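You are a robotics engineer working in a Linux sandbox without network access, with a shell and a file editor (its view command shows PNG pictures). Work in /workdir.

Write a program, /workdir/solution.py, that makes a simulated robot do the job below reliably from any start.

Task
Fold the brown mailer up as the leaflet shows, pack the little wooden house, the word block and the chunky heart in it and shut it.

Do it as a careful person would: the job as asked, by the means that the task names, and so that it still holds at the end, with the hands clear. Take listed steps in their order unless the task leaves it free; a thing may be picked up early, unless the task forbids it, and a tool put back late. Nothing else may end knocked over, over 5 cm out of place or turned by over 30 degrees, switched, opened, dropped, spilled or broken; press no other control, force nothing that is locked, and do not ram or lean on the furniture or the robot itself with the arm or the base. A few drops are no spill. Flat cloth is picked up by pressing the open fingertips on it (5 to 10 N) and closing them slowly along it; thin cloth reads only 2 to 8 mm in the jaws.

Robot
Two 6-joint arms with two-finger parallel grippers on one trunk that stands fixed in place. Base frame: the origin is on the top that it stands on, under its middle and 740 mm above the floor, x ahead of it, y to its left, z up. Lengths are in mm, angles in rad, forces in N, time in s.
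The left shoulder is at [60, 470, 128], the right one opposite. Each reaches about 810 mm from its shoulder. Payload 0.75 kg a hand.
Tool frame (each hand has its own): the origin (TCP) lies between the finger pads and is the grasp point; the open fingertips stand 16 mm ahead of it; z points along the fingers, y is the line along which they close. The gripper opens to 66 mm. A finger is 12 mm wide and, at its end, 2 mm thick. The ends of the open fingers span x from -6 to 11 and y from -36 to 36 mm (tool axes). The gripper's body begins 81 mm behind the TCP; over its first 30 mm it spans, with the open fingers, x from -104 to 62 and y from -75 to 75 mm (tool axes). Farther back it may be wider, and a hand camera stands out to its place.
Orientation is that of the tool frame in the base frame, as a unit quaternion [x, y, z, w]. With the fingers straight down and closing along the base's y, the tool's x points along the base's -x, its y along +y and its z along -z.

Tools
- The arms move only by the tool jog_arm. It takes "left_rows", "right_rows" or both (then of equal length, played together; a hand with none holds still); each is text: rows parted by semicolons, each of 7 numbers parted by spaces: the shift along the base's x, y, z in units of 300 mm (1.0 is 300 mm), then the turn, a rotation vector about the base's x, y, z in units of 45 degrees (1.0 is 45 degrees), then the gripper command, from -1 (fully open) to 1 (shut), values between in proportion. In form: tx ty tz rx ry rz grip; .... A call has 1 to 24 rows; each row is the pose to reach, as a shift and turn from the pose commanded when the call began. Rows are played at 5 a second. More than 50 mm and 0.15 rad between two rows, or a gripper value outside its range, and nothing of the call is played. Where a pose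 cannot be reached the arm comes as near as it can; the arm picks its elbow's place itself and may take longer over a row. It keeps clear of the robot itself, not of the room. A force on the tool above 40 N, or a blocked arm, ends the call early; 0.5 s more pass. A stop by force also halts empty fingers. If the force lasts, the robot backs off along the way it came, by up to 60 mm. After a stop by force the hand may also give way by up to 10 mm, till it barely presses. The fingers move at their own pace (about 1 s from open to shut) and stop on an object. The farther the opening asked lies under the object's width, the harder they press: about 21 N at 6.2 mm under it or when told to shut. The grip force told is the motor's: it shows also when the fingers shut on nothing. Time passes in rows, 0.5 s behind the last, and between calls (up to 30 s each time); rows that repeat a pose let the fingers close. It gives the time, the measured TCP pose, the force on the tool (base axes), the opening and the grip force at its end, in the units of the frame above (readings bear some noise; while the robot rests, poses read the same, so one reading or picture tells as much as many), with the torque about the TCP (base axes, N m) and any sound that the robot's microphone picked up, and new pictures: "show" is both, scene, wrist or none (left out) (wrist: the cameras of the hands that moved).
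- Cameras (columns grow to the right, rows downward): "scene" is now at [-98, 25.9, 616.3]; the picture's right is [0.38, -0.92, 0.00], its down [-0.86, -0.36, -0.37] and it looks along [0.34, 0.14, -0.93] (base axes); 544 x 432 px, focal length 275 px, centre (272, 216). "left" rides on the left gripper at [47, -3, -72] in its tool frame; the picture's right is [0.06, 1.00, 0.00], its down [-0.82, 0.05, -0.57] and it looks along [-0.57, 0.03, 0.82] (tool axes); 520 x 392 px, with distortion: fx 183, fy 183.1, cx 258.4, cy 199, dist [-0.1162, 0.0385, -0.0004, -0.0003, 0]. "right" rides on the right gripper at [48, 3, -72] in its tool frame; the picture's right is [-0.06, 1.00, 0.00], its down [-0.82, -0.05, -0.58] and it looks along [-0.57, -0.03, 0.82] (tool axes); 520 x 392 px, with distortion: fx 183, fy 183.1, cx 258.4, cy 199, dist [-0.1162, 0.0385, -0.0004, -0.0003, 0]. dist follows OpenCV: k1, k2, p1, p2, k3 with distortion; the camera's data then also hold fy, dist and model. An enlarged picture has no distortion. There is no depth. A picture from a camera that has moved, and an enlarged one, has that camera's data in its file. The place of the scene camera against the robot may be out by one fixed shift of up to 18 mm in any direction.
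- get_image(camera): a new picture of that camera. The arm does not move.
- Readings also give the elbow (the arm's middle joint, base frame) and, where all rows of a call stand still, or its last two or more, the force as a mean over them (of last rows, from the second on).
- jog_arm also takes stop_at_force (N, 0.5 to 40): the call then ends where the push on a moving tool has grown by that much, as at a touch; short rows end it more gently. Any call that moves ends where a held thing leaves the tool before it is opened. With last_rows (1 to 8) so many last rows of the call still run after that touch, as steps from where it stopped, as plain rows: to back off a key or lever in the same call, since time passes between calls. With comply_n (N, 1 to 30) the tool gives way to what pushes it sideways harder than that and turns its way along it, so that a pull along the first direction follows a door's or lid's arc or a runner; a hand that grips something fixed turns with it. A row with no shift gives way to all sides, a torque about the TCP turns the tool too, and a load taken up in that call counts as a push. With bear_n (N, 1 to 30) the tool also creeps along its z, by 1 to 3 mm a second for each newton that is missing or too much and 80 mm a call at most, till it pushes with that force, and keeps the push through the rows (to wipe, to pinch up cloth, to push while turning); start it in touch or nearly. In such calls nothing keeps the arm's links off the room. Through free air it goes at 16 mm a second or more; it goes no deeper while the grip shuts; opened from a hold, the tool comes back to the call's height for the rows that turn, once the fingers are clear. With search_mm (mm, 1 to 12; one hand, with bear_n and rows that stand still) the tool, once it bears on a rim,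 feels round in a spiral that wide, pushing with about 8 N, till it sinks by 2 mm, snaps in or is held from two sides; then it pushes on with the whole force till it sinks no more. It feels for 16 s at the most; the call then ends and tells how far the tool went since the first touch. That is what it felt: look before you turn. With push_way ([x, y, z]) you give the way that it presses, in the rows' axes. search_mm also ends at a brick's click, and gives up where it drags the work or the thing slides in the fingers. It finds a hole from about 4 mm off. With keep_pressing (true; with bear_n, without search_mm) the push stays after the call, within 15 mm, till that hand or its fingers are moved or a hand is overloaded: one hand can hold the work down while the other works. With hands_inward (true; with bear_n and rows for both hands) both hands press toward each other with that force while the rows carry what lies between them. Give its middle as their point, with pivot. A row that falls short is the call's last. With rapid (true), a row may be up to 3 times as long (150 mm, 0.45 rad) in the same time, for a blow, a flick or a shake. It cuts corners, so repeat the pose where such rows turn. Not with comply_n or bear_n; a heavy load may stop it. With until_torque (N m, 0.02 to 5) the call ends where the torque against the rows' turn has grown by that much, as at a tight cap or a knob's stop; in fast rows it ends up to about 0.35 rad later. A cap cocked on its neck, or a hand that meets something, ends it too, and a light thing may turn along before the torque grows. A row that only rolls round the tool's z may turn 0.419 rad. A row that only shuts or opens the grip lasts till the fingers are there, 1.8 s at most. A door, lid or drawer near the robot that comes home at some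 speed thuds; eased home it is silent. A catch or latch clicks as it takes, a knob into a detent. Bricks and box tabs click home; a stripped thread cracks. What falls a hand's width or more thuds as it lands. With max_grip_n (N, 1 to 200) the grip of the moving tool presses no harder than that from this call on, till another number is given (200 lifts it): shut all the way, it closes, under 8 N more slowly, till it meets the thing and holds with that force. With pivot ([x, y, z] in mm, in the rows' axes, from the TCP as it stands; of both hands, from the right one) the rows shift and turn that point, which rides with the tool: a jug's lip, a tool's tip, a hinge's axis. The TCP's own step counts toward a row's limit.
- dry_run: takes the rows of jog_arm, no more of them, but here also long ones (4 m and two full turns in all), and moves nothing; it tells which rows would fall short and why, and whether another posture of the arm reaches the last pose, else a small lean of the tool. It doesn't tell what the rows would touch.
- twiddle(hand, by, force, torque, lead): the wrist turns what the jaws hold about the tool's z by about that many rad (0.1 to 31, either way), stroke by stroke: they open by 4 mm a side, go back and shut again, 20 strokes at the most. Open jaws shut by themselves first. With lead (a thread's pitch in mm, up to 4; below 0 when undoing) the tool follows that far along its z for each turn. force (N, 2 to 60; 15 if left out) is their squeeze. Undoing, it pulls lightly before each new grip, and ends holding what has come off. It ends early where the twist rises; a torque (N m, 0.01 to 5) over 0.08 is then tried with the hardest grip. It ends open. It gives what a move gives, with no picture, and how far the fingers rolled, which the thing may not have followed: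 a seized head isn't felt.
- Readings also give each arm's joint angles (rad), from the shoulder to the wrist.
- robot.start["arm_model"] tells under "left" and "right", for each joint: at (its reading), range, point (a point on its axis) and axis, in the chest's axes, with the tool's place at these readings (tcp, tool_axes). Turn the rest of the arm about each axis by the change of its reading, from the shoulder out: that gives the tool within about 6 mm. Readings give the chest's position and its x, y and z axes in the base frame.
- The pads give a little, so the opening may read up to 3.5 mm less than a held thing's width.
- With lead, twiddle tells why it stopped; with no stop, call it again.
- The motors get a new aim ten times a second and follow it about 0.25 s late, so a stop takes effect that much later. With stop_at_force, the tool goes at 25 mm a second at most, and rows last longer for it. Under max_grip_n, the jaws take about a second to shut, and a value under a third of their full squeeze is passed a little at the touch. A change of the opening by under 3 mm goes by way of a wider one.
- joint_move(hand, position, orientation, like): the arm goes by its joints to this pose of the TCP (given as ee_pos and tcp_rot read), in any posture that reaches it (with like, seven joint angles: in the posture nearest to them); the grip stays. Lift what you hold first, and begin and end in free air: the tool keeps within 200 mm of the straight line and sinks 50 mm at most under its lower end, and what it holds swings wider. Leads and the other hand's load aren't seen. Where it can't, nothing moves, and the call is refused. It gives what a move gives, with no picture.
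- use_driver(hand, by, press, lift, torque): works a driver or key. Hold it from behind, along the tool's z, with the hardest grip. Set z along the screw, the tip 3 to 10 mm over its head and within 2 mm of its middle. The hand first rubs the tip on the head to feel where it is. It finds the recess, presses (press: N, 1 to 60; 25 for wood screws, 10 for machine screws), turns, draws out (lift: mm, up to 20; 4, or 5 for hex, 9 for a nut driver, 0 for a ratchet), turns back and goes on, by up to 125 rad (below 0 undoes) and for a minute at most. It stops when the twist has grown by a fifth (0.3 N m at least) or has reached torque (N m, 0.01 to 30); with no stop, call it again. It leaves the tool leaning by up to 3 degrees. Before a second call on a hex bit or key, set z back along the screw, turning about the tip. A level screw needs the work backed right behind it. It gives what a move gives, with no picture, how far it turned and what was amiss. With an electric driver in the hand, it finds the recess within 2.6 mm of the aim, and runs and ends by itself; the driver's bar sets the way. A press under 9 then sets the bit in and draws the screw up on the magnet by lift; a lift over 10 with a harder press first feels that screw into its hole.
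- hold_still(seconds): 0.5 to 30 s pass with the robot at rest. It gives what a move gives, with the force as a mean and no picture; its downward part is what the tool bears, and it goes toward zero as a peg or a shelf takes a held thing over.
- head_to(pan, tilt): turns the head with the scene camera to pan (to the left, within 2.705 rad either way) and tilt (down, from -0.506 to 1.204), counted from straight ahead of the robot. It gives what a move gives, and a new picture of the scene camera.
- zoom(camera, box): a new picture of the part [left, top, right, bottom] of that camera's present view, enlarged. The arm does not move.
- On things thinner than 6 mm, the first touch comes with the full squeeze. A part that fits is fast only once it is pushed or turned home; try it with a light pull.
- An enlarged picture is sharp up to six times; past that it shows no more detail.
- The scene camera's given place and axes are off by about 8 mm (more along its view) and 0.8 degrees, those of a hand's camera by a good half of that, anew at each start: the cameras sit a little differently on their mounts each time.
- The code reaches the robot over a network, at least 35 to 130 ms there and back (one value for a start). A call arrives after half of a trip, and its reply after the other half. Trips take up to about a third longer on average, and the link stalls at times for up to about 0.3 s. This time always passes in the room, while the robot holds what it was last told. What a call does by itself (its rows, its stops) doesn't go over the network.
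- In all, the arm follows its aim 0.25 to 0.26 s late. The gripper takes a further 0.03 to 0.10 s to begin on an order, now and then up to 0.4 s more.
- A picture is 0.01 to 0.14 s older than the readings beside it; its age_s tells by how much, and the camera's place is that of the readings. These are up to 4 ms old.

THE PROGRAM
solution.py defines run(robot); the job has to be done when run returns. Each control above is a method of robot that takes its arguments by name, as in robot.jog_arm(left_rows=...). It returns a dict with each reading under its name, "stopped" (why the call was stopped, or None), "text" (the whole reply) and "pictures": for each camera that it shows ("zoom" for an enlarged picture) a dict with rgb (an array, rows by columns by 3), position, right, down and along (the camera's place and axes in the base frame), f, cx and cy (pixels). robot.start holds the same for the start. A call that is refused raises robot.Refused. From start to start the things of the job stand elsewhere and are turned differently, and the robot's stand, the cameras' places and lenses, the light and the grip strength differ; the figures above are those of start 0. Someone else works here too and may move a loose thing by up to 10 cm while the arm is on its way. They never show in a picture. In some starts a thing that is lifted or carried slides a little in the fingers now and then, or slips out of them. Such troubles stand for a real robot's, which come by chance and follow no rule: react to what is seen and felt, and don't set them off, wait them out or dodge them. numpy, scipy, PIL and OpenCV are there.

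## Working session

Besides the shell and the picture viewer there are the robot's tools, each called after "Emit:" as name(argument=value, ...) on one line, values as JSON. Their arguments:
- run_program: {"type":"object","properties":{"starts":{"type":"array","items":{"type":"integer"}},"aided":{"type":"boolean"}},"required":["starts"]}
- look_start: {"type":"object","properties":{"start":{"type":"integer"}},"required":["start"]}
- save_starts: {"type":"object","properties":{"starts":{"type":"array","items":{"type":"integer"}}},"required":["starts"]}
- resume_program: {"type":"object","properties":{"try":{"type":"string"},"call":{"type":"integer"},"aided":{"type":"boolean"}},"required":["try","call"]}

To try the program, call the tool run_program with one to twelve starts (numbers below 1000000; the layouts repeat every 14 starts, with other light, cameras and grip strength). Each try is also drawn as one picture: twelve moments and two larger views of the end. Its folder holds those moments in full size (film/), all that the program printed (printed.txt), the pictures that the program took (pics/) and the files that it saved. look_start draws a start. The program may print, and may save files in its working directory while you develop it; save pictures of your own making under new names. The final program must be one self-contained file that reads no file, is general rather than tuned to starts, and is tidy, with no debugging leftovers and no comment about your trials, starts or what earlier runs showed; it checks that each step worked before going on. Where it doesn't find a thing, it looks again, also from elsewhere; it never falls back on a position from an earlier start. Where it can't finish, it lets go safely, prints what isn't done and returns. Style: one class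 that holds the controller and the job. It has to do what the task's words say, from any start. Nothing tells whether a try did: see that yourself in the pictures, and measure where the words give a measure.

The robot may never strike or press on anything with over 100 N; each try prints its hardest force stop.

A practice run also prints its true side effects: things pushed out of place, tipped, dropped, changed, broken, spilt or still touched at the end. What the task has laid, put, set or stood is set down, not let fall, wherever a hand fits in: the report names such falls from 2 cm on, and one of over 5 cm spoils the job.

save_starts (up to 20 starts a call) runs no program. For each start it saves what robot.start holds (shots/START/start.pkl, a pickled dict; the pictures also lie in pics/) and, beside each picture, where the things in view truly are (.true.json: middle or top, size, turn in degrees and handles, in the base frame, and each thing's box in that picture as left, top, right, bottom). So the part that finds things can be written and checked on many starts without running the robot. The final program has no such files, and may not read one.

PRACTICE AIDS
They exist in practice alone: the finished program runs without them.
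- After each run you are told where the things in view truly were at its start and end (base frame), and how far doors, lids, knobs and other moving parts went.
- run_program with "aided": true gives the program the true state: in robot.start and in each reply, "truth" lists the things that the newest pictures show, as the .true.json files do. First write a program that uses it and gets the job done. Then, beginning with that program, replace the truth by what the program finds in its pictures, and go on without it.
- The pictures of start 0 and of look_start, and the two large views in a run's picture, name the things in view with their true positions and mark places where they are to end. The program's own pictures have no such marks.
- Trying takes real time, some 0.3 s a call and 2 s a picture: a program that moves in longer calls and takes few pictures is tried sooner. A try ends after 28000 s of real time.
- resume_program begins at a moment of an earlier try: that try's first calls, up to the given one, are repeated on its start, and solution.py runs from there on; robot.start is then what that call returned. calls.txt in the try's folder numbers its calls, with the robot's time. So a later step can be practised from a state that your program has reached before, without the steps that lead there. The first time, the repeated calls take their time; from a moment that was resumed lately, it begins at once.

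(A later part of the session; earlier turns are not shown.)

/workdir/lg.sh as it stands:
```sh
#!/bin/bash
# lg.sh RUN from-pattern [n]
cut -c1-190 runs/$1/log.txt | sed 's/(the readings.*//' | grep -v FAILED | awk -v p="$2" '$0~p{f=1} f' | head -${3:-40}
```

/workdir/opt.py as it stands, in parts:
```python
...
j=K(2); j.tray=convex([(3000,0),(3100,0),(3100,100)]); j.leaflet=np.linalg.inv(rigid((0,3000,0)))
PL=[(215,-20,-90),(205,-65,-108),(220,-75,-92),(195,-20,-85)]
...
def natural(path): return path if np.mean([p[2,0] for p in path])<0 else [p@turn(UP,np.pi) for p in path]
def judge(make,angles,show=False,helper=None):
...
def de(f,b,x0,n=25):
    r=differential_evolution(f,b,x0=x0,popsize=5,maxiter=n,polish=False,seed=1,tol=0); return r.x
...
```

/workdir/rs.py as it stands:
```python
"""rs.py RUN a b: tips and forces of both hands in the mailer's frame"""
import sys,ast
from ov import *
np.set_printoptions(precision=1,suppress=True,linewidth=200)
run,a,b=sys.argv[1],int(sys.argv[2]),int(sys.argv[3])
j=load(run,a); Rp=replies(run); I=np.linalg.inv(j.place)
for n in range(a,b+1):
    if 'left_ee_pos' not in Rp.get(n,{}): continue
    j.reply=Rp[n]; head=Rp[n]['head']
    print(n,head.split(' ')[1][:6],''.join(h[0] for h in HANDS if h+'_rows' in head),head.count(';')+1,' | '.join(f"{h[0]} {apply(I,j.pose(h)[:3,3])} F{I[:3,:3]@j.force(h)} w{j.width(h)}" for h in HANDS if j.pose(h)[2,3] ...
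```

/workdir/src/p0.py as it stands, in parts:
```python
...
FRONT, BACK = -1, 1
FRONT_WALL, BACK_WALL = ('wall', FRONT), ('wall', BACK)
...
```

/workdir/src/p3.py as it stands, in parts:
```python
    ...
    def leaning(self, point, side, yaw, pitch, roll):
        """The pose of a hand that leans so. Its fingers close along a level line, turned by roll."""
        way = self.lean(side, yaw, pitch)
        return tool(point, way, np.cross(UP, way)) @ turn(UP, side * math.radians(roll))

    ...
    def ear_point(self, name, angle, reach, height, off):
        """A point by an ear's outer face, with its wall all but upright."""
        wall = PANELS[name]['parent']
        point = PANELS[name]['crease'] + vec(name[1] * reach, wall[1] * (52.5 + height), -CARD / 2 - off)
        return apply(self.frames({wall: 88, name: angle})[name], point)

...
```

```bash
cd /workdir && ./lg.sh 061_start39 "^raise_side" 75
```

```text
raise_side left #361 t=774 real=672
   #381 dwell: moved [-0.6  0.9] -0.7 FW=90 e-b=93 e-f=90 i-=22 o-=90 t-=58
  #393 SEEN 0.84 3s [216. -69.] -99 e-f=85 i-=18 o-=51 t-=24 | ERR [ 0. -0.] 0 w+=-40
move_mailer left #393 t=841 real=733
  #404 SEEN 0.84 3s [217. -21.] -91 FW=86 t-=27 | ERR [ 0. -0.] 0 w+=-38
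lock_side left #404 t=862 real=749
   >> 421 stopped in row 3 (left hand): the force on the tool passed its limit at 46 N 
   #422 failed: moved [-9.4  0.6] 3.0 FW=84 e-b=97 e-f=97 i-=4 o-=90 t-=84 w+=83
    r tip [71.6 50.  75.2] err [0. 0. 0.] F [0.3 1.3 0.7] w 0.1 q [ 41  15 139 -59 -58  22]
    l tip [-66.1  -5.3  60.9] err [0. 0. 0.] F [-2.8 -1.2  2.9] w 40.1 q [ 78  19  96 -23  65 -94]
  #435 SEEN 0.88 8s [203.   1.] -94 BW=87 FW=83 e-f=81 o-=42 t-=32 w+=53 | ERR [ 0. -1.] 0 w+=-7 t-:45
   arranged lock_side: 4 rehearsals 1s move_mailer right (array([245., -20.]), -90)
move_mailer right #435 t=929 real=809
  #449 SEEN 0.90 3s [243. -20.] -90 FW=86 w+=59 | ERR [ 0. -0.] 0 
   arranged lock_side: 24 rehearsals 5s move_mailer right (array([215., -20.]), -90)
move_mailer right #449 t=958 real=833
  #461 SEEN 0.92 3s [215. -23.] -91 FW=86 | ERR [-0. -1.] 1 
lock_side left #461 t=984 real=853
   >> 479 stopped in row 3 (left hand): the held thing left the tool; the commanded pose is now the measured one
   >> 485 heard: click, click
  #499 SEEN 0.92 3s [202. -14.] -96 BW=90 i-=89 o-=89 t-=90 | ERR [ 0. -1.] -0  t-:80
seat_side left #499 t=1065 real=919
   #505 dwell: moved [-0.7 -0.7] -0.1 BW=89 e-b=89 e-f=89 i-=90 t-=90
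   #508 dwell: moved [-0.9 -0.7] -0.1 tilt2 BW=89 e-b=89 e-f=89 i-=85 t-=95
  #514 SEEN 0.90 4s [202. -11.] -96 o-=89 | ERR [ 0. -1.] 0 e-b=-7 t-:95
raise_side right #514 t=1089 real=938
   tight right 0.7/0
   #531 dwell: moved [0.7 0.2] -1.2 FW=90 e+f=90 e-f=89 i+=9 i-=86 o+=90 t+=75 w+=82
  #541 SEEN 0.82 2s [204. -10.] -98 BW=86 FW=89 i+=39 o+=89 t+=35 w+=62 | ERR [ 0. -0.] 0 e+b=-11 i+=36 t+=-28 t+:63
   arranged lock_side: 53 rehearsals 18s move_mailer left (array([215., -20.]), -90)
move_mailer left #541 t=1146 real=1007
  #552 SEEN 0.84 3s [218. -21.] -90 FW=89 i+=36 t+=29 w+=50 | ERR [ 1. -0.] 0 e+b=-11 e-b=-7 i+=34 t+=-25
   arranged lock_side: 31 rehearsals 10s lock_side right
lock_side right #552 t=1178 real=1040
   tight right 0.3/-3
  #590 SEEN 0.89 2s [213. -23.] -88 i+=90 o+=89 t+=90 w+=62 | ERR [ 0. -0.] 0 e+b=-11 e-b=-7 t+:78
seat_side right #590 t=1266 real=1121
   >> 595 heard: click, click
   #598 dwell: moved [-0.  -0.5] -0.0 BW=86 FW=91 i+=97 t+=83
   #601 dwell: moved [-0.  -0.5] -0.0 tilt2 BW=86 FW=91 i+=85 t+=96
  #607 SEEN 0.88 3s [214. -27.] -88 e+f=86 o+=89 | ERR [1. 0.] 0 e+b=-11 e+f=-4 t+:95
  #608 SEEN 0.88 2s [214. -27.] -88  | ERR [ 1. -0.] 0 e+b=-11 e+f=-4 e-b=-7
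pack little wooden house #610 t=1296 real=1150
   tight left 0.5/1
   locate house 110 0.86 [100. 208.  21.] 10 err [-3. -4.  0.] tilt0
  #623 SEEN 0.85 1s [214. -27.] -88  | ERR [ 1. -0.] -0 e-b=-6 e-f=-7
   locate house 16 0.56 [221. 125.  84.] -88 err [-3. -3. -0.] tilt0
  #637 SEEN 0.88 1s [210. -18.] -92  | ERR [ 1. -0.] 0 e+b=-11 e+f=-4 e-b=-6
   locate house 80 0.85 [-43.  11.  19.] -92 err [-1. -1.  0.] tilt0
pack word block #639 t=1346 real=1191
   locate block 110 0.87 [177. 232.  21.] -168 err [-3. -3.  0.] tilt0
   #649 failed: moved [-0.4 -0.8] -0.0 
    l tip [-249.1  -43.1   10. ] err [-0.3 -1.  -2. ] F [2.9 0.4 2.5] w 0.2 q [ 68  14 118 -10  77  -6]
  #655 SEEN 0.87 2s [210. -18.] -92  | ERR [ 1. -0.] 1 e+b=-11 e+f=-4 e-b=-6
   locate house 80 0.86 [-44.  11.  19.] -90 err [-1. -0.  0.] tilt0
pack word block #657 t=1367 real=1207
   locate block 110 0.87 [127. 214.  21.] -152 err [-3. -3.  0.] tilt0
  #670 SEEN 0.86 1s [210. -18.] -92  | ERR [ 1. -0.] 0 e-b=-6 e-f=-8
   locate block 16 0.88 [227. 131.  84.] 88 err [-3. -3. -1.] tilt0
  #683 SEEN 0.88 1s [209. -21.] -90  | ERR [ 1. -0.] 0 e+b=-11 e+f=-4 e-b=-6
   locate house 80 0.86 [-43.  12.  19.] -88 err [-1. -0.  0.] tilt0
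   locate block 80 0.79 [46. 11. 19.] 86 err [-2.  0.  0.] tilt0
pack chunky heart #685 t=1416 real=1242
   tight left 0.7/-5
   locate heart 110 0.93 [ 22. 186.  21.] 26 err [-3. -3.  0.] tilt0
  #701 SEEN 0.88 1s [209. -21.] -90  | ERR [ 0. -0.] -0 e-b=-6 e-f=-9
   locate heart 16 0.86 [208. 127.  87.] -92 err [-4. -4.  1.] tilt1
  #713 SEEN 0.88 1s [209. -21.] -90  | ERR [ 1. -0.] 0 e+b=-12 e+f=-4 e-b=-5
   locate house 80 0.87 [-53.  12.  19.] -92 err [-1. -1.  0.] tilt0
   locate block 80 0.79 [51. 12. 19.] 88 err [-0. -0.  0.] tilt0
   locate heart 80 0.92 [ 1. -1. 19.] -92 err [ 0. -0.  0.] tilt0
crease_tuck right #714 t=1467 real=1284
   tight right 0.5/2
   #732 dwell: moved [-10.4  45.4] -2.0 tilt3 lid=23 tuck=81
  #746 SEEN 0.87 7s [245. -14.] -95 BW=91 lid=10 tuck=46 | ERR [ 1. -0.] -0 e+b=-12 e+f=-4 e-f=-9
```

```bash
cd /workdir && ./lg.sh 061_start40 "^lock_side" 26; echo; ./lg.sh 061_start39 "^move_mailer" 30
```

```text
lock_side left #353 t=768 real=658
   >> 371 stopped in row 3 (left hand): the held thing left the tool; the commanded pose is now the measured one
  #391 SEEN 0.90 3s [202. -25.] -90 BW=92 i-=89 o-=89 t-=90 | ERR [ 1. -0.] -0 t-=20 t-:70
seat_side left #391 t=854 real=728
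   #397 dwell: moved [-0.5 -1.1] 0.3 tilt1 BW=90 e-f=90 i-=108 o-=90
   #400 dwell: moved [-1.2 -1.3] 0.3 tilt2 BW=90 e-f=90 i-=108 o-=90
  #406 SEEN 0.88 3s [202. -21.] -90 o-=89 | ERR [ 1. -0.] -0 t-=20 t-:70
raise_side right #406 t=877 real=750
   #422 dwell: moved [-0.1 -1.5] -0.3 e+f=90 e-f=90 i+=9 i-=107 o+=90 o-=90 t+=74
   >> 427 left hand out of reach, approached as far as the arm can: row 1 (row 1: the arm can't take that pose from this posture; short by 0.0 mm and 0.052 rad)
  #432 SEEN 0.86 2s [201. -21.] -91 FW=89 i+=19 o+=52 t+=24 | ERR [ 1. -1.] 0 i+=18 t+=-18 t-=19 t+:42
lock_side right #432 t=933 real=809
   >> 451 stopped in row 3 (right hand): the held thing left the tool; the commanded pose is now the measured one
   >> 456 heard: click, click
  #468 SEEN 0.78 4s [214. -16.] -96 i+=90 o+=89 o-=95 t+=89 | ERR [ 1. -0.] -0 e+b=-4 i-=24 o-=43 t-=34 t+:80
seat_side right #468 t=1013 real=887
   #476 dwell: moved [-0.2 -1.3] 0.3 tilt1 BW=89 e-f=86 i+=93 t+=88
   #479 dwell: moved [ 0.6 -1.1] 0.1 tilt2 BW=89 e-f=86 i+=85 t+=95
  #485 SEEN 0.76 5s [214. -20.] -96 o+=89 o-=101 | ERR [ 1. -1.] -0 e+b=-4 i-=25 o-=49 t-=34 t+:95
  #486 SEEN 0.76 5s [214. -20.] -96  | ERR [ 1. -1.] -0 e+b=-4 i-=25 o-=50 t-=34
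pack little wooden house #488 t=1044 real=921
   locate house 110 0.82 [ 74. 236.  21.] -174 err [-0. -0.  0.] tilt0
   #496 failed: moved [-0.8 -1. ] 0.4 BW=89 e-f=86
    l tip [-240.7 -166.5   10.8] err [-1.3 -0.2 -1.2] F [-0.3  1.   2.3] w 0.0 q [ 84   9 125   6  71  -5]
  #502 SEEN 0.78 5s [214. -20.] -96  | ERR [ 1. -1.] -0 e+b=-4 i-=25 o-=50 t-=34
pack little wooden house #504 t=1068 real=940

move_mailer right #127 t=218 real=183
  #140 SEEN 0.80 8s [216. -24.] 179 FW=87 e-b=3 | ERR [-0. -0.] 0 
move_mailer right #140 t=246 real=212
  #154 SEEN 0.98 3s [223. -84.] -95 FW=86 e-b=-0 w+=1 w-=0 | ERR [ 0. -0.] -0 
raise_back right #154 t=278 real=240
   #181 dwell: moved [-7.6 -0.6] -0.3 BW=102 e+b=10 lid=-4
  #191 SEEN 0.83 10s [223. -75.] -95 BW=56 e+b=7 lid=-2 w+=4 | ERR [ 0. -0.] 0 
bend_back right #191 t=366 real=319
   #205 dwell: moved [ 0.1 -2. ] -0.9 BW=148 e+b=-28 e-b=-28
  #214 SEEN 0.92 9s [220. -72.] -96 BW=87 e+b=-12 e-b=-12 | ERR [ 1. -0.] 0 
fold_back_ear left #214 t=422 real=373
   #230 dwell: moved [ 1.  -0.6] -0.9 BW=89 e-b=139
  #242 SEEN 0.93 7s [220. -73.] -96 e-b=83 | ERR [0. 0.] 0 
fold_back_ear right #242 t=492 real=429
   #260 dwell: moved [ 1.2 15.2] 8.7 tilt1 FW=78 e+b=55 e-b=82 w+=69 w-=-6
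  #275 SEEN 0.87 10s [215. -69.] -97 FW=76 e+b=41 w+=9 | ERR [ 0. -0.] 0 w+=-28
fold_back_ear right #275 t=575 real=505
   #295 dwell: moved [2.3 4.2] 3.9 FW=77 e+b=134 e-b=82 w+=84 w-=-5
  #310 SEEN 0.87 5s [212. -67.] -98 e+b=79 w+=13 | ERR [-0. -0.] 0 w+=-35
fold_front_ear left #310 t=662 real=575
   #326 dwell: moved [2.2 1.2] -0.3 e-b=82 e-f=136
  #336 SEEN 0.87 3s [213. -70.] -98 FW=86 e-f=81 | ERR [0. 0.] 0 w+=-33
fold_front_ear right #336 t=720 real=622
   tight right 0.2/1
   #351 dwell: moved [-0.9  2. ] -0.8 tilt1 BW=79 e+f=148 e-b=82 e-f=80 w+=103
  #361 SEEN 0.86 6s [215. -69.] -99 BW=80 e+f=88 | ERR [-0. -0.] 0 w+=-39
raise_side left #361 t=774 real=672
   #381 dwell: moved [-0.6  0.9] -0.7 FW=90 e-b=93 e-f=90 i-=22 o-=90 t-=58
  #393 SEEN 0.84 3s [216. -69.] -99 e-f=85 i-=18 o-=51 t-=24 | ERR [ 0. -0.] 0 w+=-40
move_mailer left #393 t=841 real=733
```

```bash
cd /workdir && for f in runs/059_*/log.txt runs/061_*/log.txt; do awk -v n=${f:5:11} '/^lock_side/{if(s)print n,s; s=$2" L"} /^seat_side/{s=s" S"} /heard/{if(s)s=s" "($0~/click, click/?"CC":"C")} /SEEN/{if(s&&match($0,/t[+-]:[0-9]+/))s=s" "substr($0,RSTART+3,RLENGTH-3)} /^(raise_side|pack)/{if(s)print n,s; s=""}' $f; done | paste - - - | column -t -s$'\t'; grep -h heard runs/06*/log.txt runs/059*/log.txt | sed 's/.*heard/heard/' | sort | uniq -c; python3 rs.py 061_start39 243 262; python3 tr.py 061_start39 250 262 right
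```

```text
     37 heard: click, click
243 jog_ar l 17  
244 joint_  1  
245 jog_ar l 10 l [-244.9   55.1  145.4] F[0.8 1.8 2.1] w50.3 
246 jog_ar l 6 l [-136.7   55.2   97.2] F[-3.4 -4.3  2.5] w50.3 
247 jog_ar l 4 l [-66.8  55.5  78.4] F[-4.8 -3.5  1.4] w50.3 
248 jog_ar l 1 l [-68.   52.6  74.4] F[ 3.4  4.1 -0.2] w2.2 
249 jog_ar l 2 l [-67.9  52.2  74.6] F[2.9 4.  0.3] w2.1 
250 jog_ar l 1 l [-69.3  52.5  74.3] F[3.9 5.1 0. ] w2.1 
251 jog_ar r 22 l [-69.3  51.7  74.6] F[1.9 1.1 0.7] w2.1 
252 joint_  1 l [-69.3  51.6  74.6] F[ 1.6  3.2 -0.4] w2.1 
253 jog_ar r 9 l [-69.4  51.3  74.7] F[ 1.2  2.5 -0.9] w2.1 | r [171.   85.6 130.9] F[-2.5  0.9  1.5] w0.0 
254 jog_ar r 6 l [-69.4  51.2  74.8] F[ 1.4  0.8 -0.4] w2.1 | r [174.2  83.5  18.8] F[-1.4  1.5  2.8] w0.0 
255 jog_ar r 1 l [-69.5  51.2  74.9] F[ 1.7  1.2 -0.2] w2.1 | r [172.7  83.   18.1] F[1.5 0.2 2.7] w0.0 
256 jog_ar r 3 l [-69.5  51.2  75. ] F[ 2.   1.7 -0.2] w2.1 | r [119.8  84.3  16.1] F[ 2.7 -4.4  1.2] w0.0 
257 jog_ar r 24 l [-70.2  50.4  74.9] F[0.4 0.8 0.6] w2.3 | r [103.4  16.3  21.1] F[-2.8  5.2 -4.7] w0.0 
258 jog_ar r 24 l [-75.4  60.2  75.4] F[-4.   3.6 -0.1] w2.6 | r [60.8 25.3 20.1] F[ 8.7 -2.4  0.6] w0.0 
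259 hold_s  1 l [-74.5  59.4  75.9] F[-3.2  2.9  0.3] w3.4 | r [58.4 25.  20.8] F[ 5.6 -2.5  1.3] w0.0 
261 jog_ar r 24 l [-70.6  52.1  76. ] F[0.2 1.  0. ] w2.1 | r [100.8  16.   23.6] F[-2.6 -0.1  3.4] w0.0 
262 jog_ar r 4 l [-70.5  51.8  76.1] F[0.4 1.1 0.6] w2.1 | r [136.5   6.5  32.1] F[-4.6  3.1 -2.9] w0.0 
251 22 tip [233. 289. 453.] z [-28.  94.  19.] F [-0. -2. -0.] w 0.0 min (178, 1, 'tuck') 0 [301. 105. 202.]
253 9 tip [171.  86. 131.] z [-61. -18. -77.] F [-3.  1.  2.] w 0.0 min (66, 5, ('wing', 1)) 8 [174.  86. 124.]
254 6 tip [174.  83.  19.] z [-61. -19. -77.] F [-1.  1.  3.] w 0.0 min (43, 5, ('inner', 1)) 5 [172.  87.  18.]
255 1 tip [173.  83.  18.] z [-61. -19. -77.] F [1. 0. 3.] w 0.0 min (43, 5, ('inner', 1)) 0 [171.  85.  20.]
256 3 tip [120.  84.  16.] z [-61. -19. -77.] F [ 3. -4.  1.] w 0.0 min (14, 5, ('ear', 1, 1)) 2 [119.  85.  21.]
257 24 tip [103.  16.  21.] z [-74.  18. -65.] F [-3.  5. -5.] w 0.0 min (11, 6, ('ear', 1, 1)) 7 [129.  47.  23.]
258 24 tip [61. 25. 20.] z [-35.  50. -79.] F [ 9. -2.  1.] w 0.0 min (11, 1, ('wing', 1)) 11 [80. 13. 19.]
261 24 tip [101.  16.  24.] z [-74.  18. -65.] F [-3. -0.  3.] w 0.0 min (14, 1, ('ear', 1, -1)) 0 [58. 25. 21.]
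262 4 tip [136.   7.  32.] z [-74.  18. -65.] F [-5.  3. -3.] w 0.0 min (27, 2, ('inner', 1)) 0 [108.  15.  33.]bash: column: command not found
```

```bash
cd /workdir && for f in runs/059_*/log.txt runs/061_*/log.txt; do awk -v n=${f:14:2} '/^lock_side/{if(s)print n,s; s=substr($2,1,1)" L"} /^seat_side/{s=s" S"} /heard/{if(s)s=s" C"} /SEEN/{if(s&&match($0,/t[+-]:[0-9]+/))s=s" "substr($0,RSTART+3,RLENGTH-3)} /^(raise_side|pack)/{if(s)print n,s; s=""}' $f; done | paste -d'|' - - - - -; ls runs/061_start39/pics | grep -E "^(2[5-9]|3[0-3])[0-9]_.*png" | tr '\n' ' '; grep -n -B3 -A3 "^--- 260" runs/061_start39/replies.txt | cut -c1-100
```

```text
14 l L C 80 S 95|14 r L 79 S C 95|15 l L 77 S C 95|15 r L C 82 S 95|16 l L 78 S C 95
16 r L 79 S C 95|17 l L 78 S C 95|17 r L C 81 S 95|18 l L 77 S C 95|18 r L 78 S C 95
19 l L 79 S C 95|19 r L 78 S C 95|21 l L 79 S C 95|21 r L 79 S C 95|22 l L 55
22 l L 78 S C 95|22 r L 77 S C 95|23 l L 79 S C 95|23 r L C 81 S 95|26 l L C 80 S 95
26 r L C 81 S 95|28 l L 79 S C 95|28 r L 77 S C 95|31 l L 76 S C 95|31 r L 78 S C 95
32 l L 78 S C 95|32 r L C 83 S 95|33 l L 78 S C 95|33 r L 79 S C 95|35 l L C 80 S 95
35 r L C 80 S 95|36 l L 77 S C 95|36 r L C 80 S 95|39 l L 45|39 l L C 80 S 95
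39 r L 78 S C 95|40 l L 70 S 70|40 r L C 80 S 95|41 l L 70 S 71|41 r L 78 S C 95
252_zoom.png 270_zoom.png 283_zoom.png 303_zoom.png 319_zoom.png 5128-chest position: [0.0, 0.1, 128.0]
5129-chest axes: [[1.0, 0.0, 0.0], [0.0, 1.0, 0.0], [0.0, 0.0, 1.0]]
5130-head pan, tilt: [0.002, 1.192]
5131:--- 260 zoom {'camera': 'scene', 'box': [215, 111, 385, 247]}
5132-3.18 times; it has an f, cx and cy of its own
5133---- 261 jog_arm {'right_rows': '0.00000 0.00000 0.00000 0.00000 0.00000 0.00000 1.00000;-0.0141
5134-clock: 547.4
```

```bash
cd /workdir && grep -n "zoom" runs/061_start39/replies.txt | grep -- "--- " | awk '{print $2}' | head -24 | tr '\n' ' '; echo; ls runs/061_start39/pics | grep zoom.png | head -24 | tr '\n' ' '
```

```text
6 69 77 94 102 117 127 140 154 181 191 205 214 230 242 260 275 295 310 326 336 351 361 381 
007_zoom.png 085_zoom.png 095_zoom.png 115_zoom.png 124_zoom.png 143_zoom.png 154_zoom.png 169_zoom.png 185_zoom.png 216_zoom.png 227_zoom.png 243_zoom.png 252_zoom.png 270_zoom.png 283_zoom.png 303_zoom.png 319_zoom.png 341_zoom.png 357_zoom.png 374_zoom.png 384_zoom.png 400_zoom.png 410_zoom.png 431_zoom.png 
```

```bash
cd /workdir && python3 ov.py 061_start39 260 303_zoom
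```

```text
(no output)
```

View /workdir/v/a.png

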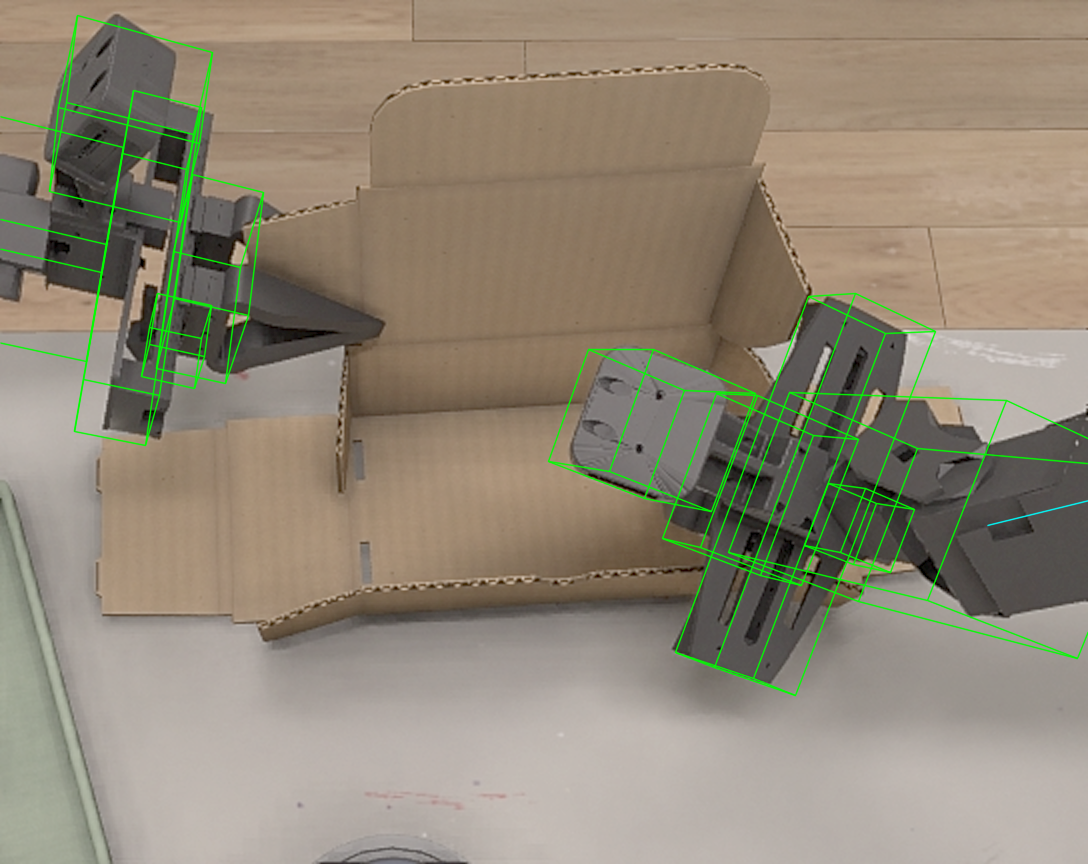

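```bash
cd /workdir && cat opt.py; cat kin.py | head -70; grep -h -A3 "^fold_back_ear" runs/061_*/log.txt | grep dwell | cut -c1-100
```

```text
from kin import *
from scipy.optimize import differential_evolution
import time
np.set_printoptions(precision=0,suppress=True,linewidth=200)
j=K(2); j.tray=convex([(3000,0),(3100,0),(3100,100)]); j.leaflet=np.linalg.inv(rigid((0,3000,0)))
PL=[(215,-20,-90),(205,-65,-108),(220,-75,-92),(195,-20,-85)]
def put(p): j.place=rigid((p[0],p[1],0),UP*np.radians(p[2]))
def natural(path): return path if np.mean([p[2,0] for p in path])<0 else [p@turn(UP,np.pi) for p in path]
def judge(make,angles,show=False,helper=None):
    out=[]
    for h in HANDS:
        for p in PL:
            put(p); path=make(j.side_of(h)); 
            if not out: g=min(j.clearance(h,path,a,helper and helper(j.side_of(h))) for a in angles(j.side_of(h)))
            if g<-5 and not show: return 3-g/10
            out.append(min(j.posture(h,path[::2]+path[-1:])[0],3))
    if show: put(PL[0]); print('gap',round(g,1),np.round(out,2).tolist(),j.what('left',make(j.side_of('left')),{'angles':angles(j.side_of('left'))[0]}))
    return max(1-g/25,0.3)+0.5*max(max(out),0.7)+0.2*np.mean(out)
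def de(f,b,x0,n=25):
    r=differential_evolution(f,b,x0=x0,popsize=5,maxiter=n,polish=False,seed=1,tol=0); return r.x
if sys.argv[1]=='ear':
    j.angles.update({FRONT_WALL:88,BACK_WALL:89,('ear',1,FRONT):-10,('ear',-1,FRONT):-10})
    def make(x):
        def m(side):
            name=('ear',side,BACK); arc=[(-15,22),*((a,3) for a in np.linspace(-15,143,10))]
            path=[j.leaning(j.ear_point(name,a,40,18,off),side,*[np.interp(a,(10,70,140),v) for v in x.reshape(3,3)]) for a,off in arc]
            return natural(path) if abs(x[6:]).max()<60 else path
        return m
    A=lambda s:[{('ear',s,BACK):90}]
    for x0,rb in (([11,-5,-50,51,41,47,2,-19,-37],(-55,55)),([13,-37,-71,38,40,61,84,144,107],(60,150))):
        x0=np.array(x0,float)
        def f(x):
            put((209,-62,-107)); s=j.side_of('left'); p=make(x)(s); g=min(j.clearance('left',p,A(s)[0]),20)
            if g<0: return 3-g/10
            return 1-g/15+max(0.7,min(3,j.posture('left',p[::2])[0]))
        x=de(f,[(0,35),(-45,10),(-100,-35),(38,62),(38,66),(40,70)]+[rb]*3,x0,30); print(x); judge(make(x),A,True)
if sys.argv[1]=='hold':
    j.angles.update({FRONT_WALL:88,('ear',1,FRONT):-10,('ear',-1,FRONT):-10})
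    A=lambda s:[{BACK_WALL:a} for a in (104,90,60)]
    def make(x): return lambda side:[j.leaning(j.at(side*x[0],x[1],z),side,*x[2:]) for z in (11,1)]
    for rb in ((-60,60),(60,180),(-180,-60)):
      for yb in ((-110,-45),(-45,30)):
        x=de(lambda x:judge(make(x),A)+abs(x[0])*0.002-x[1]*0.002,[(-30,50),(-20,20),yb,(50,85),rb],None,10); print(x); judge(make(x),A,True)
"""Offline reach / clearance tester: runs the whole job without the robot. kin.py LAYOUT..."""
import pickle, json, sys, numpy as np, solution as S
from solution import *
class R:
    start=pickle.load(open('/workdir/shots/2/start.pkl','rb'))
    class Refused(Exception): pass
EDGE={0:320,1:385,2:360,3:295,4:375,5:370,6:335,7:275,8:300,9:385,10:-80,11:340,12:280,13:290}
class K(MailerJob):
    loud=False
    def __init__(s,lay=2):
        s.q=None; super().__init__(R); s.q=1
        d=json.load(open(f'/workdir/shots/{lay}/pics/000_scene.true.json')); d=d if isinstance(d,list) else d['things']; T={t['name']:t for t in d}
        m=T['brown mailer']; s.place=rigid((*m['centre'][:2],0),UP*np.radians(m['yaw']))
        s.things={k:rigid((*T[k]['centre'][:2],21),UP*np.radians(T[k]['yaw']+(0 if k[0]=='l' else 90))) for k in THINGS}
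        s.tray_middle=s.things['little wooden house'][:3,3].copy(); a=unit(s.things['word block'][:2,3]-s.things['chunky heart'][:2,3]); b=a[::-1]*(1,-1)
        s.tray=convex([s.tray_middle[:2]+a*130*i+b*75*k for i in SIDES for k in SIDES]); e=EDGE[lay]
        s.void=convex([(e,-2000),(e,2000),(np.sign(e)*2000,0)]); s.leaflet=np.linalg.inv(s.place@rigid((0,270,0))); s.told=set()
        for h in HANDS: s.park(h)
    def joints(s,h): return s.wanted[h] if s.q else super().joints(h)
    def check_stop(s,h): pass
    def play(s,aims):
        s.reply={**s.reply,"stopped":None}
        for h,p in aims.items(): s.aim[h]=p[-1][:6]; s.opening[h]=p[-1][6]
    def swing_to(s,h,q): s.aim[h]=s.wanted[h]=q; s.check(h)
    def send(s,h,q): pass
    def check(s,h):
        l=s.model[h]['range']; q=s.wanted[h]
        if s.robot and np.minimum(q-l[:,0],l[:,1]-q).min()<0.05: print(f' !limit {h[0]}',np.degrees(q).round().astype(int).tolist(),end='')
    def move(s,h,*a,**k): super().move(h,*a,**k); s.check(h)
    def dwell(s,*a): pass
    def force(s,h): return np.zeros(3)
    def look(s,*a):
        pass
    def width(s,h): return getattr(s,'w',0)
    def hand_shot(s,h): pass
    def corrected(s,c): pass
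    def find_things(s): return dict(s.things)
    def locate(s,c,n,*a,held=False): return (0,np.eye(4)) if held else (1,s.things[n])
    def pack(s,n,p,slot): s.w=2*THINGS[n]['outline'][:,0].max(); super().pack(n,p,slot); s.things[n]=s.place@rigid((*slot,19))
    def rehearse(s,*a): s.count=getattr(s,'count',0)+1; return super().rehearse(*a)
    def arrange(s,*a):
        s.count=0; r=super().arrange(*a)
        if s.count>3: print(f' ({s.count}x {a[0].__name__})',end='')
        return r
    def easiest(s,hand,*paths,**k):
        if s.robot is None: return super().easiest(hand,*paths,**k)
        try: p=super().easiest(hand,*paths,**k)
        except Failed:
            if s.now not in s.told: s.told.add(s.now); print(' UNREACH',hand[0],*[f"{min(9,s.posture(hand,[x@turn(UP,h) for x in p])[0]):.1f}/{s.clearance(hand,[x@turn(UP,h) for x in p],k.get('angles'),k.get('beside')):.0f}" for p in paths[:8] for h in (0,np.pi)[:1+k.get('either_finger',1)]],end='')
            raise
        a,b=s.posture(hand,p)[0],s.clearance(hand,p[:k.get('until')],k.get('angles'),k.get('beside'))
        if a>0.95 or b<5.5 or s.loud: print(f' [{s.now} {hand[0]} {a:.1f}/{b:.0f}{s.what(hand,p,k) if b<8 else ""}]',end='')
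        return p
    def what(s,hand,p,k):
        A=k.get('angles'); best=(99,)
        P=[(i,x) for i,e in enumerate(zip(p,p[1:])) for x in steps_between(*e,1+int(distance(*e)/12))]+[(0,p[0])] if not isinstance(A,list) else list(enumerate(p))
        for i,x in P:
            o=np.vstack([apply(y,HAND_RIM) for y in k.get('beside') or [s.goal(s.other(hand))]])
            pts=np.vstack([s.folded(CARD_PANEL,CARD_POINT,A[i] if isinstance(A,list) else A),o]); d=np.abs(apply(np.linalg.inv(x),pts)[:,None]-HAND_BOXES.mean(2))-np.diff(HAND_BOXES)[...,0]/2
            d=np.linalg.norm(np.maximum(d,0),axis=2)+np.minimum(d.max(2),0); a,b=np.unravel_index(d.argmin(),d.shape)
            if d.min()<best[0]: best=(d.min(),i,b,S.short(list(PANELS)[CARD_PANEL[a]]) if a<len(CARD_PANEL) else 'hand')
        return f' p{best[1]}b{best[2]}{best[3]}' if best[0]<14 else ' room'
    def route(s,hand,near):
        q=super().route(hand,near); st=s.forward(hand,near)[0]; P=steps_between(st,s.forward(hand,q)[0],10)+[s.forward(hand,x)[0] for x in np.linspace(q,s.relay(hand,q),40)]
        g=(s.gaps(hand,P,opening=s.opening[hand])+[max(0,20-0.5*np.linalg.norm(p[:3,3]-st[:3,3])) for p in P]).min()
        if g<6: print(f' <route {s.now} {hand[0]} {g:.0f}>',end='')
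        return q
    def attempt(s,step,*a):
        s.now=step.__name__+':'+a[0][0]
        try: step(*a)
   #207 dwell: moved [ 0.5 -1.5] 0.4 BW=88 FW=80 e-b=142
   #237 dwell: moved [-0.8 -1.5] -0.3 BW=88 FW=80 e+b=143 e-b=84
   #244 dwell: moved [-0.9 -1.9] -0.3 BW=86 e-b=142
   #278 dwell: moved [-1.4 -1.6] 0.7 BW=88 e+b=144 e-b=84
   #224 dwell: moved [ 2.9 -2.4] -0.6 BW=88 e-b=142
   #256 dwell: moved [ 0.  -1.8] 0.1 BW=87 e+b=144 e-b=84 lid=3
   #288 dwell: moved [ 1.3 -1.6] 0.3 BW=87 FW=84 e-b=144
   #322 dwell: moved [-1.1 -0.1] 0.6 BW=88 FW=84 e+b=144 e-b=85
   #211 dwell: moved [-0.9 -3.3] 0.1 BW=87 e-b=149
   #241 dwell: moved [-3.  -0.7] -0.0 BW=89 e+b=138 e-b=88
   #272 dwell: moved [ 2.4 -2.8] 0.2 BW=89 e-b=142
   #304 dwell: moved [-2.5 -3.3] -0.6 BW=88 e+b=142 e-b=84
   #201 dwell: moved [ 2.8 -3.2] 0.5 e-b=148
   #234 dwell: moved [ 0.  -1.3] -0.1 e+b=141 e-b=88
   #812 dwell: moved [-2.1  1.9] 2.0 FW=88 e+b=50 w+=155
   #867 dwell: moved [-2.5  4.9] 2.9 FW=88 e+b=124 w+=151
   #917 dwell: moved [75.6 11.1] 43.2 BW=83 e+b=73 e+f=-1 e-b=-6 w+=92 w-=4
   #962 dwell: moved [75.2 10.3] 41.6 BW=83 FW=86 w+=92
   #1009 dwell: moved [78.1  7.4] 42.4 BW=82 FW=88 w+=91
   #1054 dwell: moved [75.  10.1] 40.5 BW=82 FW=88 w+=92
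   #1102 dwell: moved [79.2  6.7] 42.0 BW=80 FW=88 w+=92
   #230 dwell: moved [ 1.  -0.6] -0.9 BW=89 e-b=139
   #260 dwell: moved [ 1.2 15.2] 8.7 tilt1 FW=78 e+b=55 e-b=82 w+=69 w-=-6
   #295 dwell: moved [2.3 4.2] 3.9 FW=77 e+b=134 e-b=82 w+=84 w-=-5
   #223 dwell: moved [ 1.  -3.1] 0.3 BW=88 e-b=148
   #253 dwell: moved [-0.9 -1.9] -0.0 BW=86 e+b=144 e-b=88
   #194 dwell: moved [-0.7 -1.4] -0.2 FW=87 e-b=145
   #227 dwell: moved [-1.3 -1.5] -0.6 FW=87 e+b=142 e-b=86
```

```bash
cd /workdir && cat > opt2.py <<'E'
import sys; sys.argv.append('x'); fam=int(sys.argv[1]); sys.argv[1]='none'
from opt import *
import opt
opt.PL[:]=[(215,-20,-90),(205,-65,-104),(222,-80,-92),(200,-10,-82)]
j.angles.update({FRONT_WALL:88,BACK_WALL:90,('ear',1,FRONT):-10,('ear',-1,FRONT):-10})
def make(x):
    def m(side):
        name=('ear',side,BACK); arc=[(-15,22),*((a,3) for a in np.linspace(-15,143,10))]
        path=[j.leaning(j.ear_point(name,a,40,18,off),side,*[np.interp(a,(10,70,140),v) for v in x.reshape(3,3)]) for a,off in arc]
        return natural(path) if abs(x[6:]).max()<60 else path
    return m
A=lambda s:[{('ear',s,BACK):90,('wing',s):35},{('ear',s,BACK):90,('wing',s):-20}]
for x in ([17,-11,-55,50,40,52,-2,-20,-46],[11,-5,-50,51,41,47,2,-19,-37],[6,-15,-45,41,60,54,77,84,90],[13,-37,-71,38,40,61,84,144,107],[10,-40,-60,42,40,42,0,0,0])[:5*(fam==0)]:
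    judge(make(np.array(x,float)),A,True)
x0,rb=(([10,-40,-60,42,40,42,0,0,0],(-55,55)),([13,-37,-71,38,40,61,84,144,107],(60,150)))[fam]
x=de(lambda x:judge(make(x),A),[(0,35),(-55,10),(-100,-35),(34,62),(34,66),(36,70)]+[rb]*3,np.array(x0,float),22); print(x); judge(make(x),A,True)
E
(timeout 560 python3 opt2.py 0 > o0.txt 2>&1 &) ; timeout 560 python3 opt2.py 1 > o1.txt 2>&1; sleep 5; cat o0.txt o1.txt
```

```text
gap -11.9 [0.74, 3.0, 0.82, 0.52, 0.75, 0.44, 0.71, 1.14]  p9b1w-
gap -9.9 [0.82, 3.0, 1.21, 0.53, 0.73, 0.45, 0.62, 0.81]  p9b1w-
gap -6.5 [0.68, 0.57, 0.52, 3.0, 1.09, 3.0, 3.0, 0.92]  p5b1w-
gap -6.3 [0.44, 0.73, 0.52, 0.41, 0.42, 0.43, 0.4, 0.48]  p8b1w-
gap -12.9 [0.44, 0.65, 0.53, 0.49, 0.39, 0.42, 0.36, 0.44]  p8b2e-f
[ 28. -22. -37.  51.  38.  38.  16. -42.  -7.]
gap 4.8 [0.42, 0.68, 0.56, 0.42, 0.38, 0.39, 0.34, 0.42]  p9b1e-f
[  3. -54. -75.  36.  47.  55.  79. 147.  97.]
gap 0.6 [0.53, 0.54, 0.71, 0.46, 0.46, 0.39, 0.39, 0.44]  p7b0FW
```

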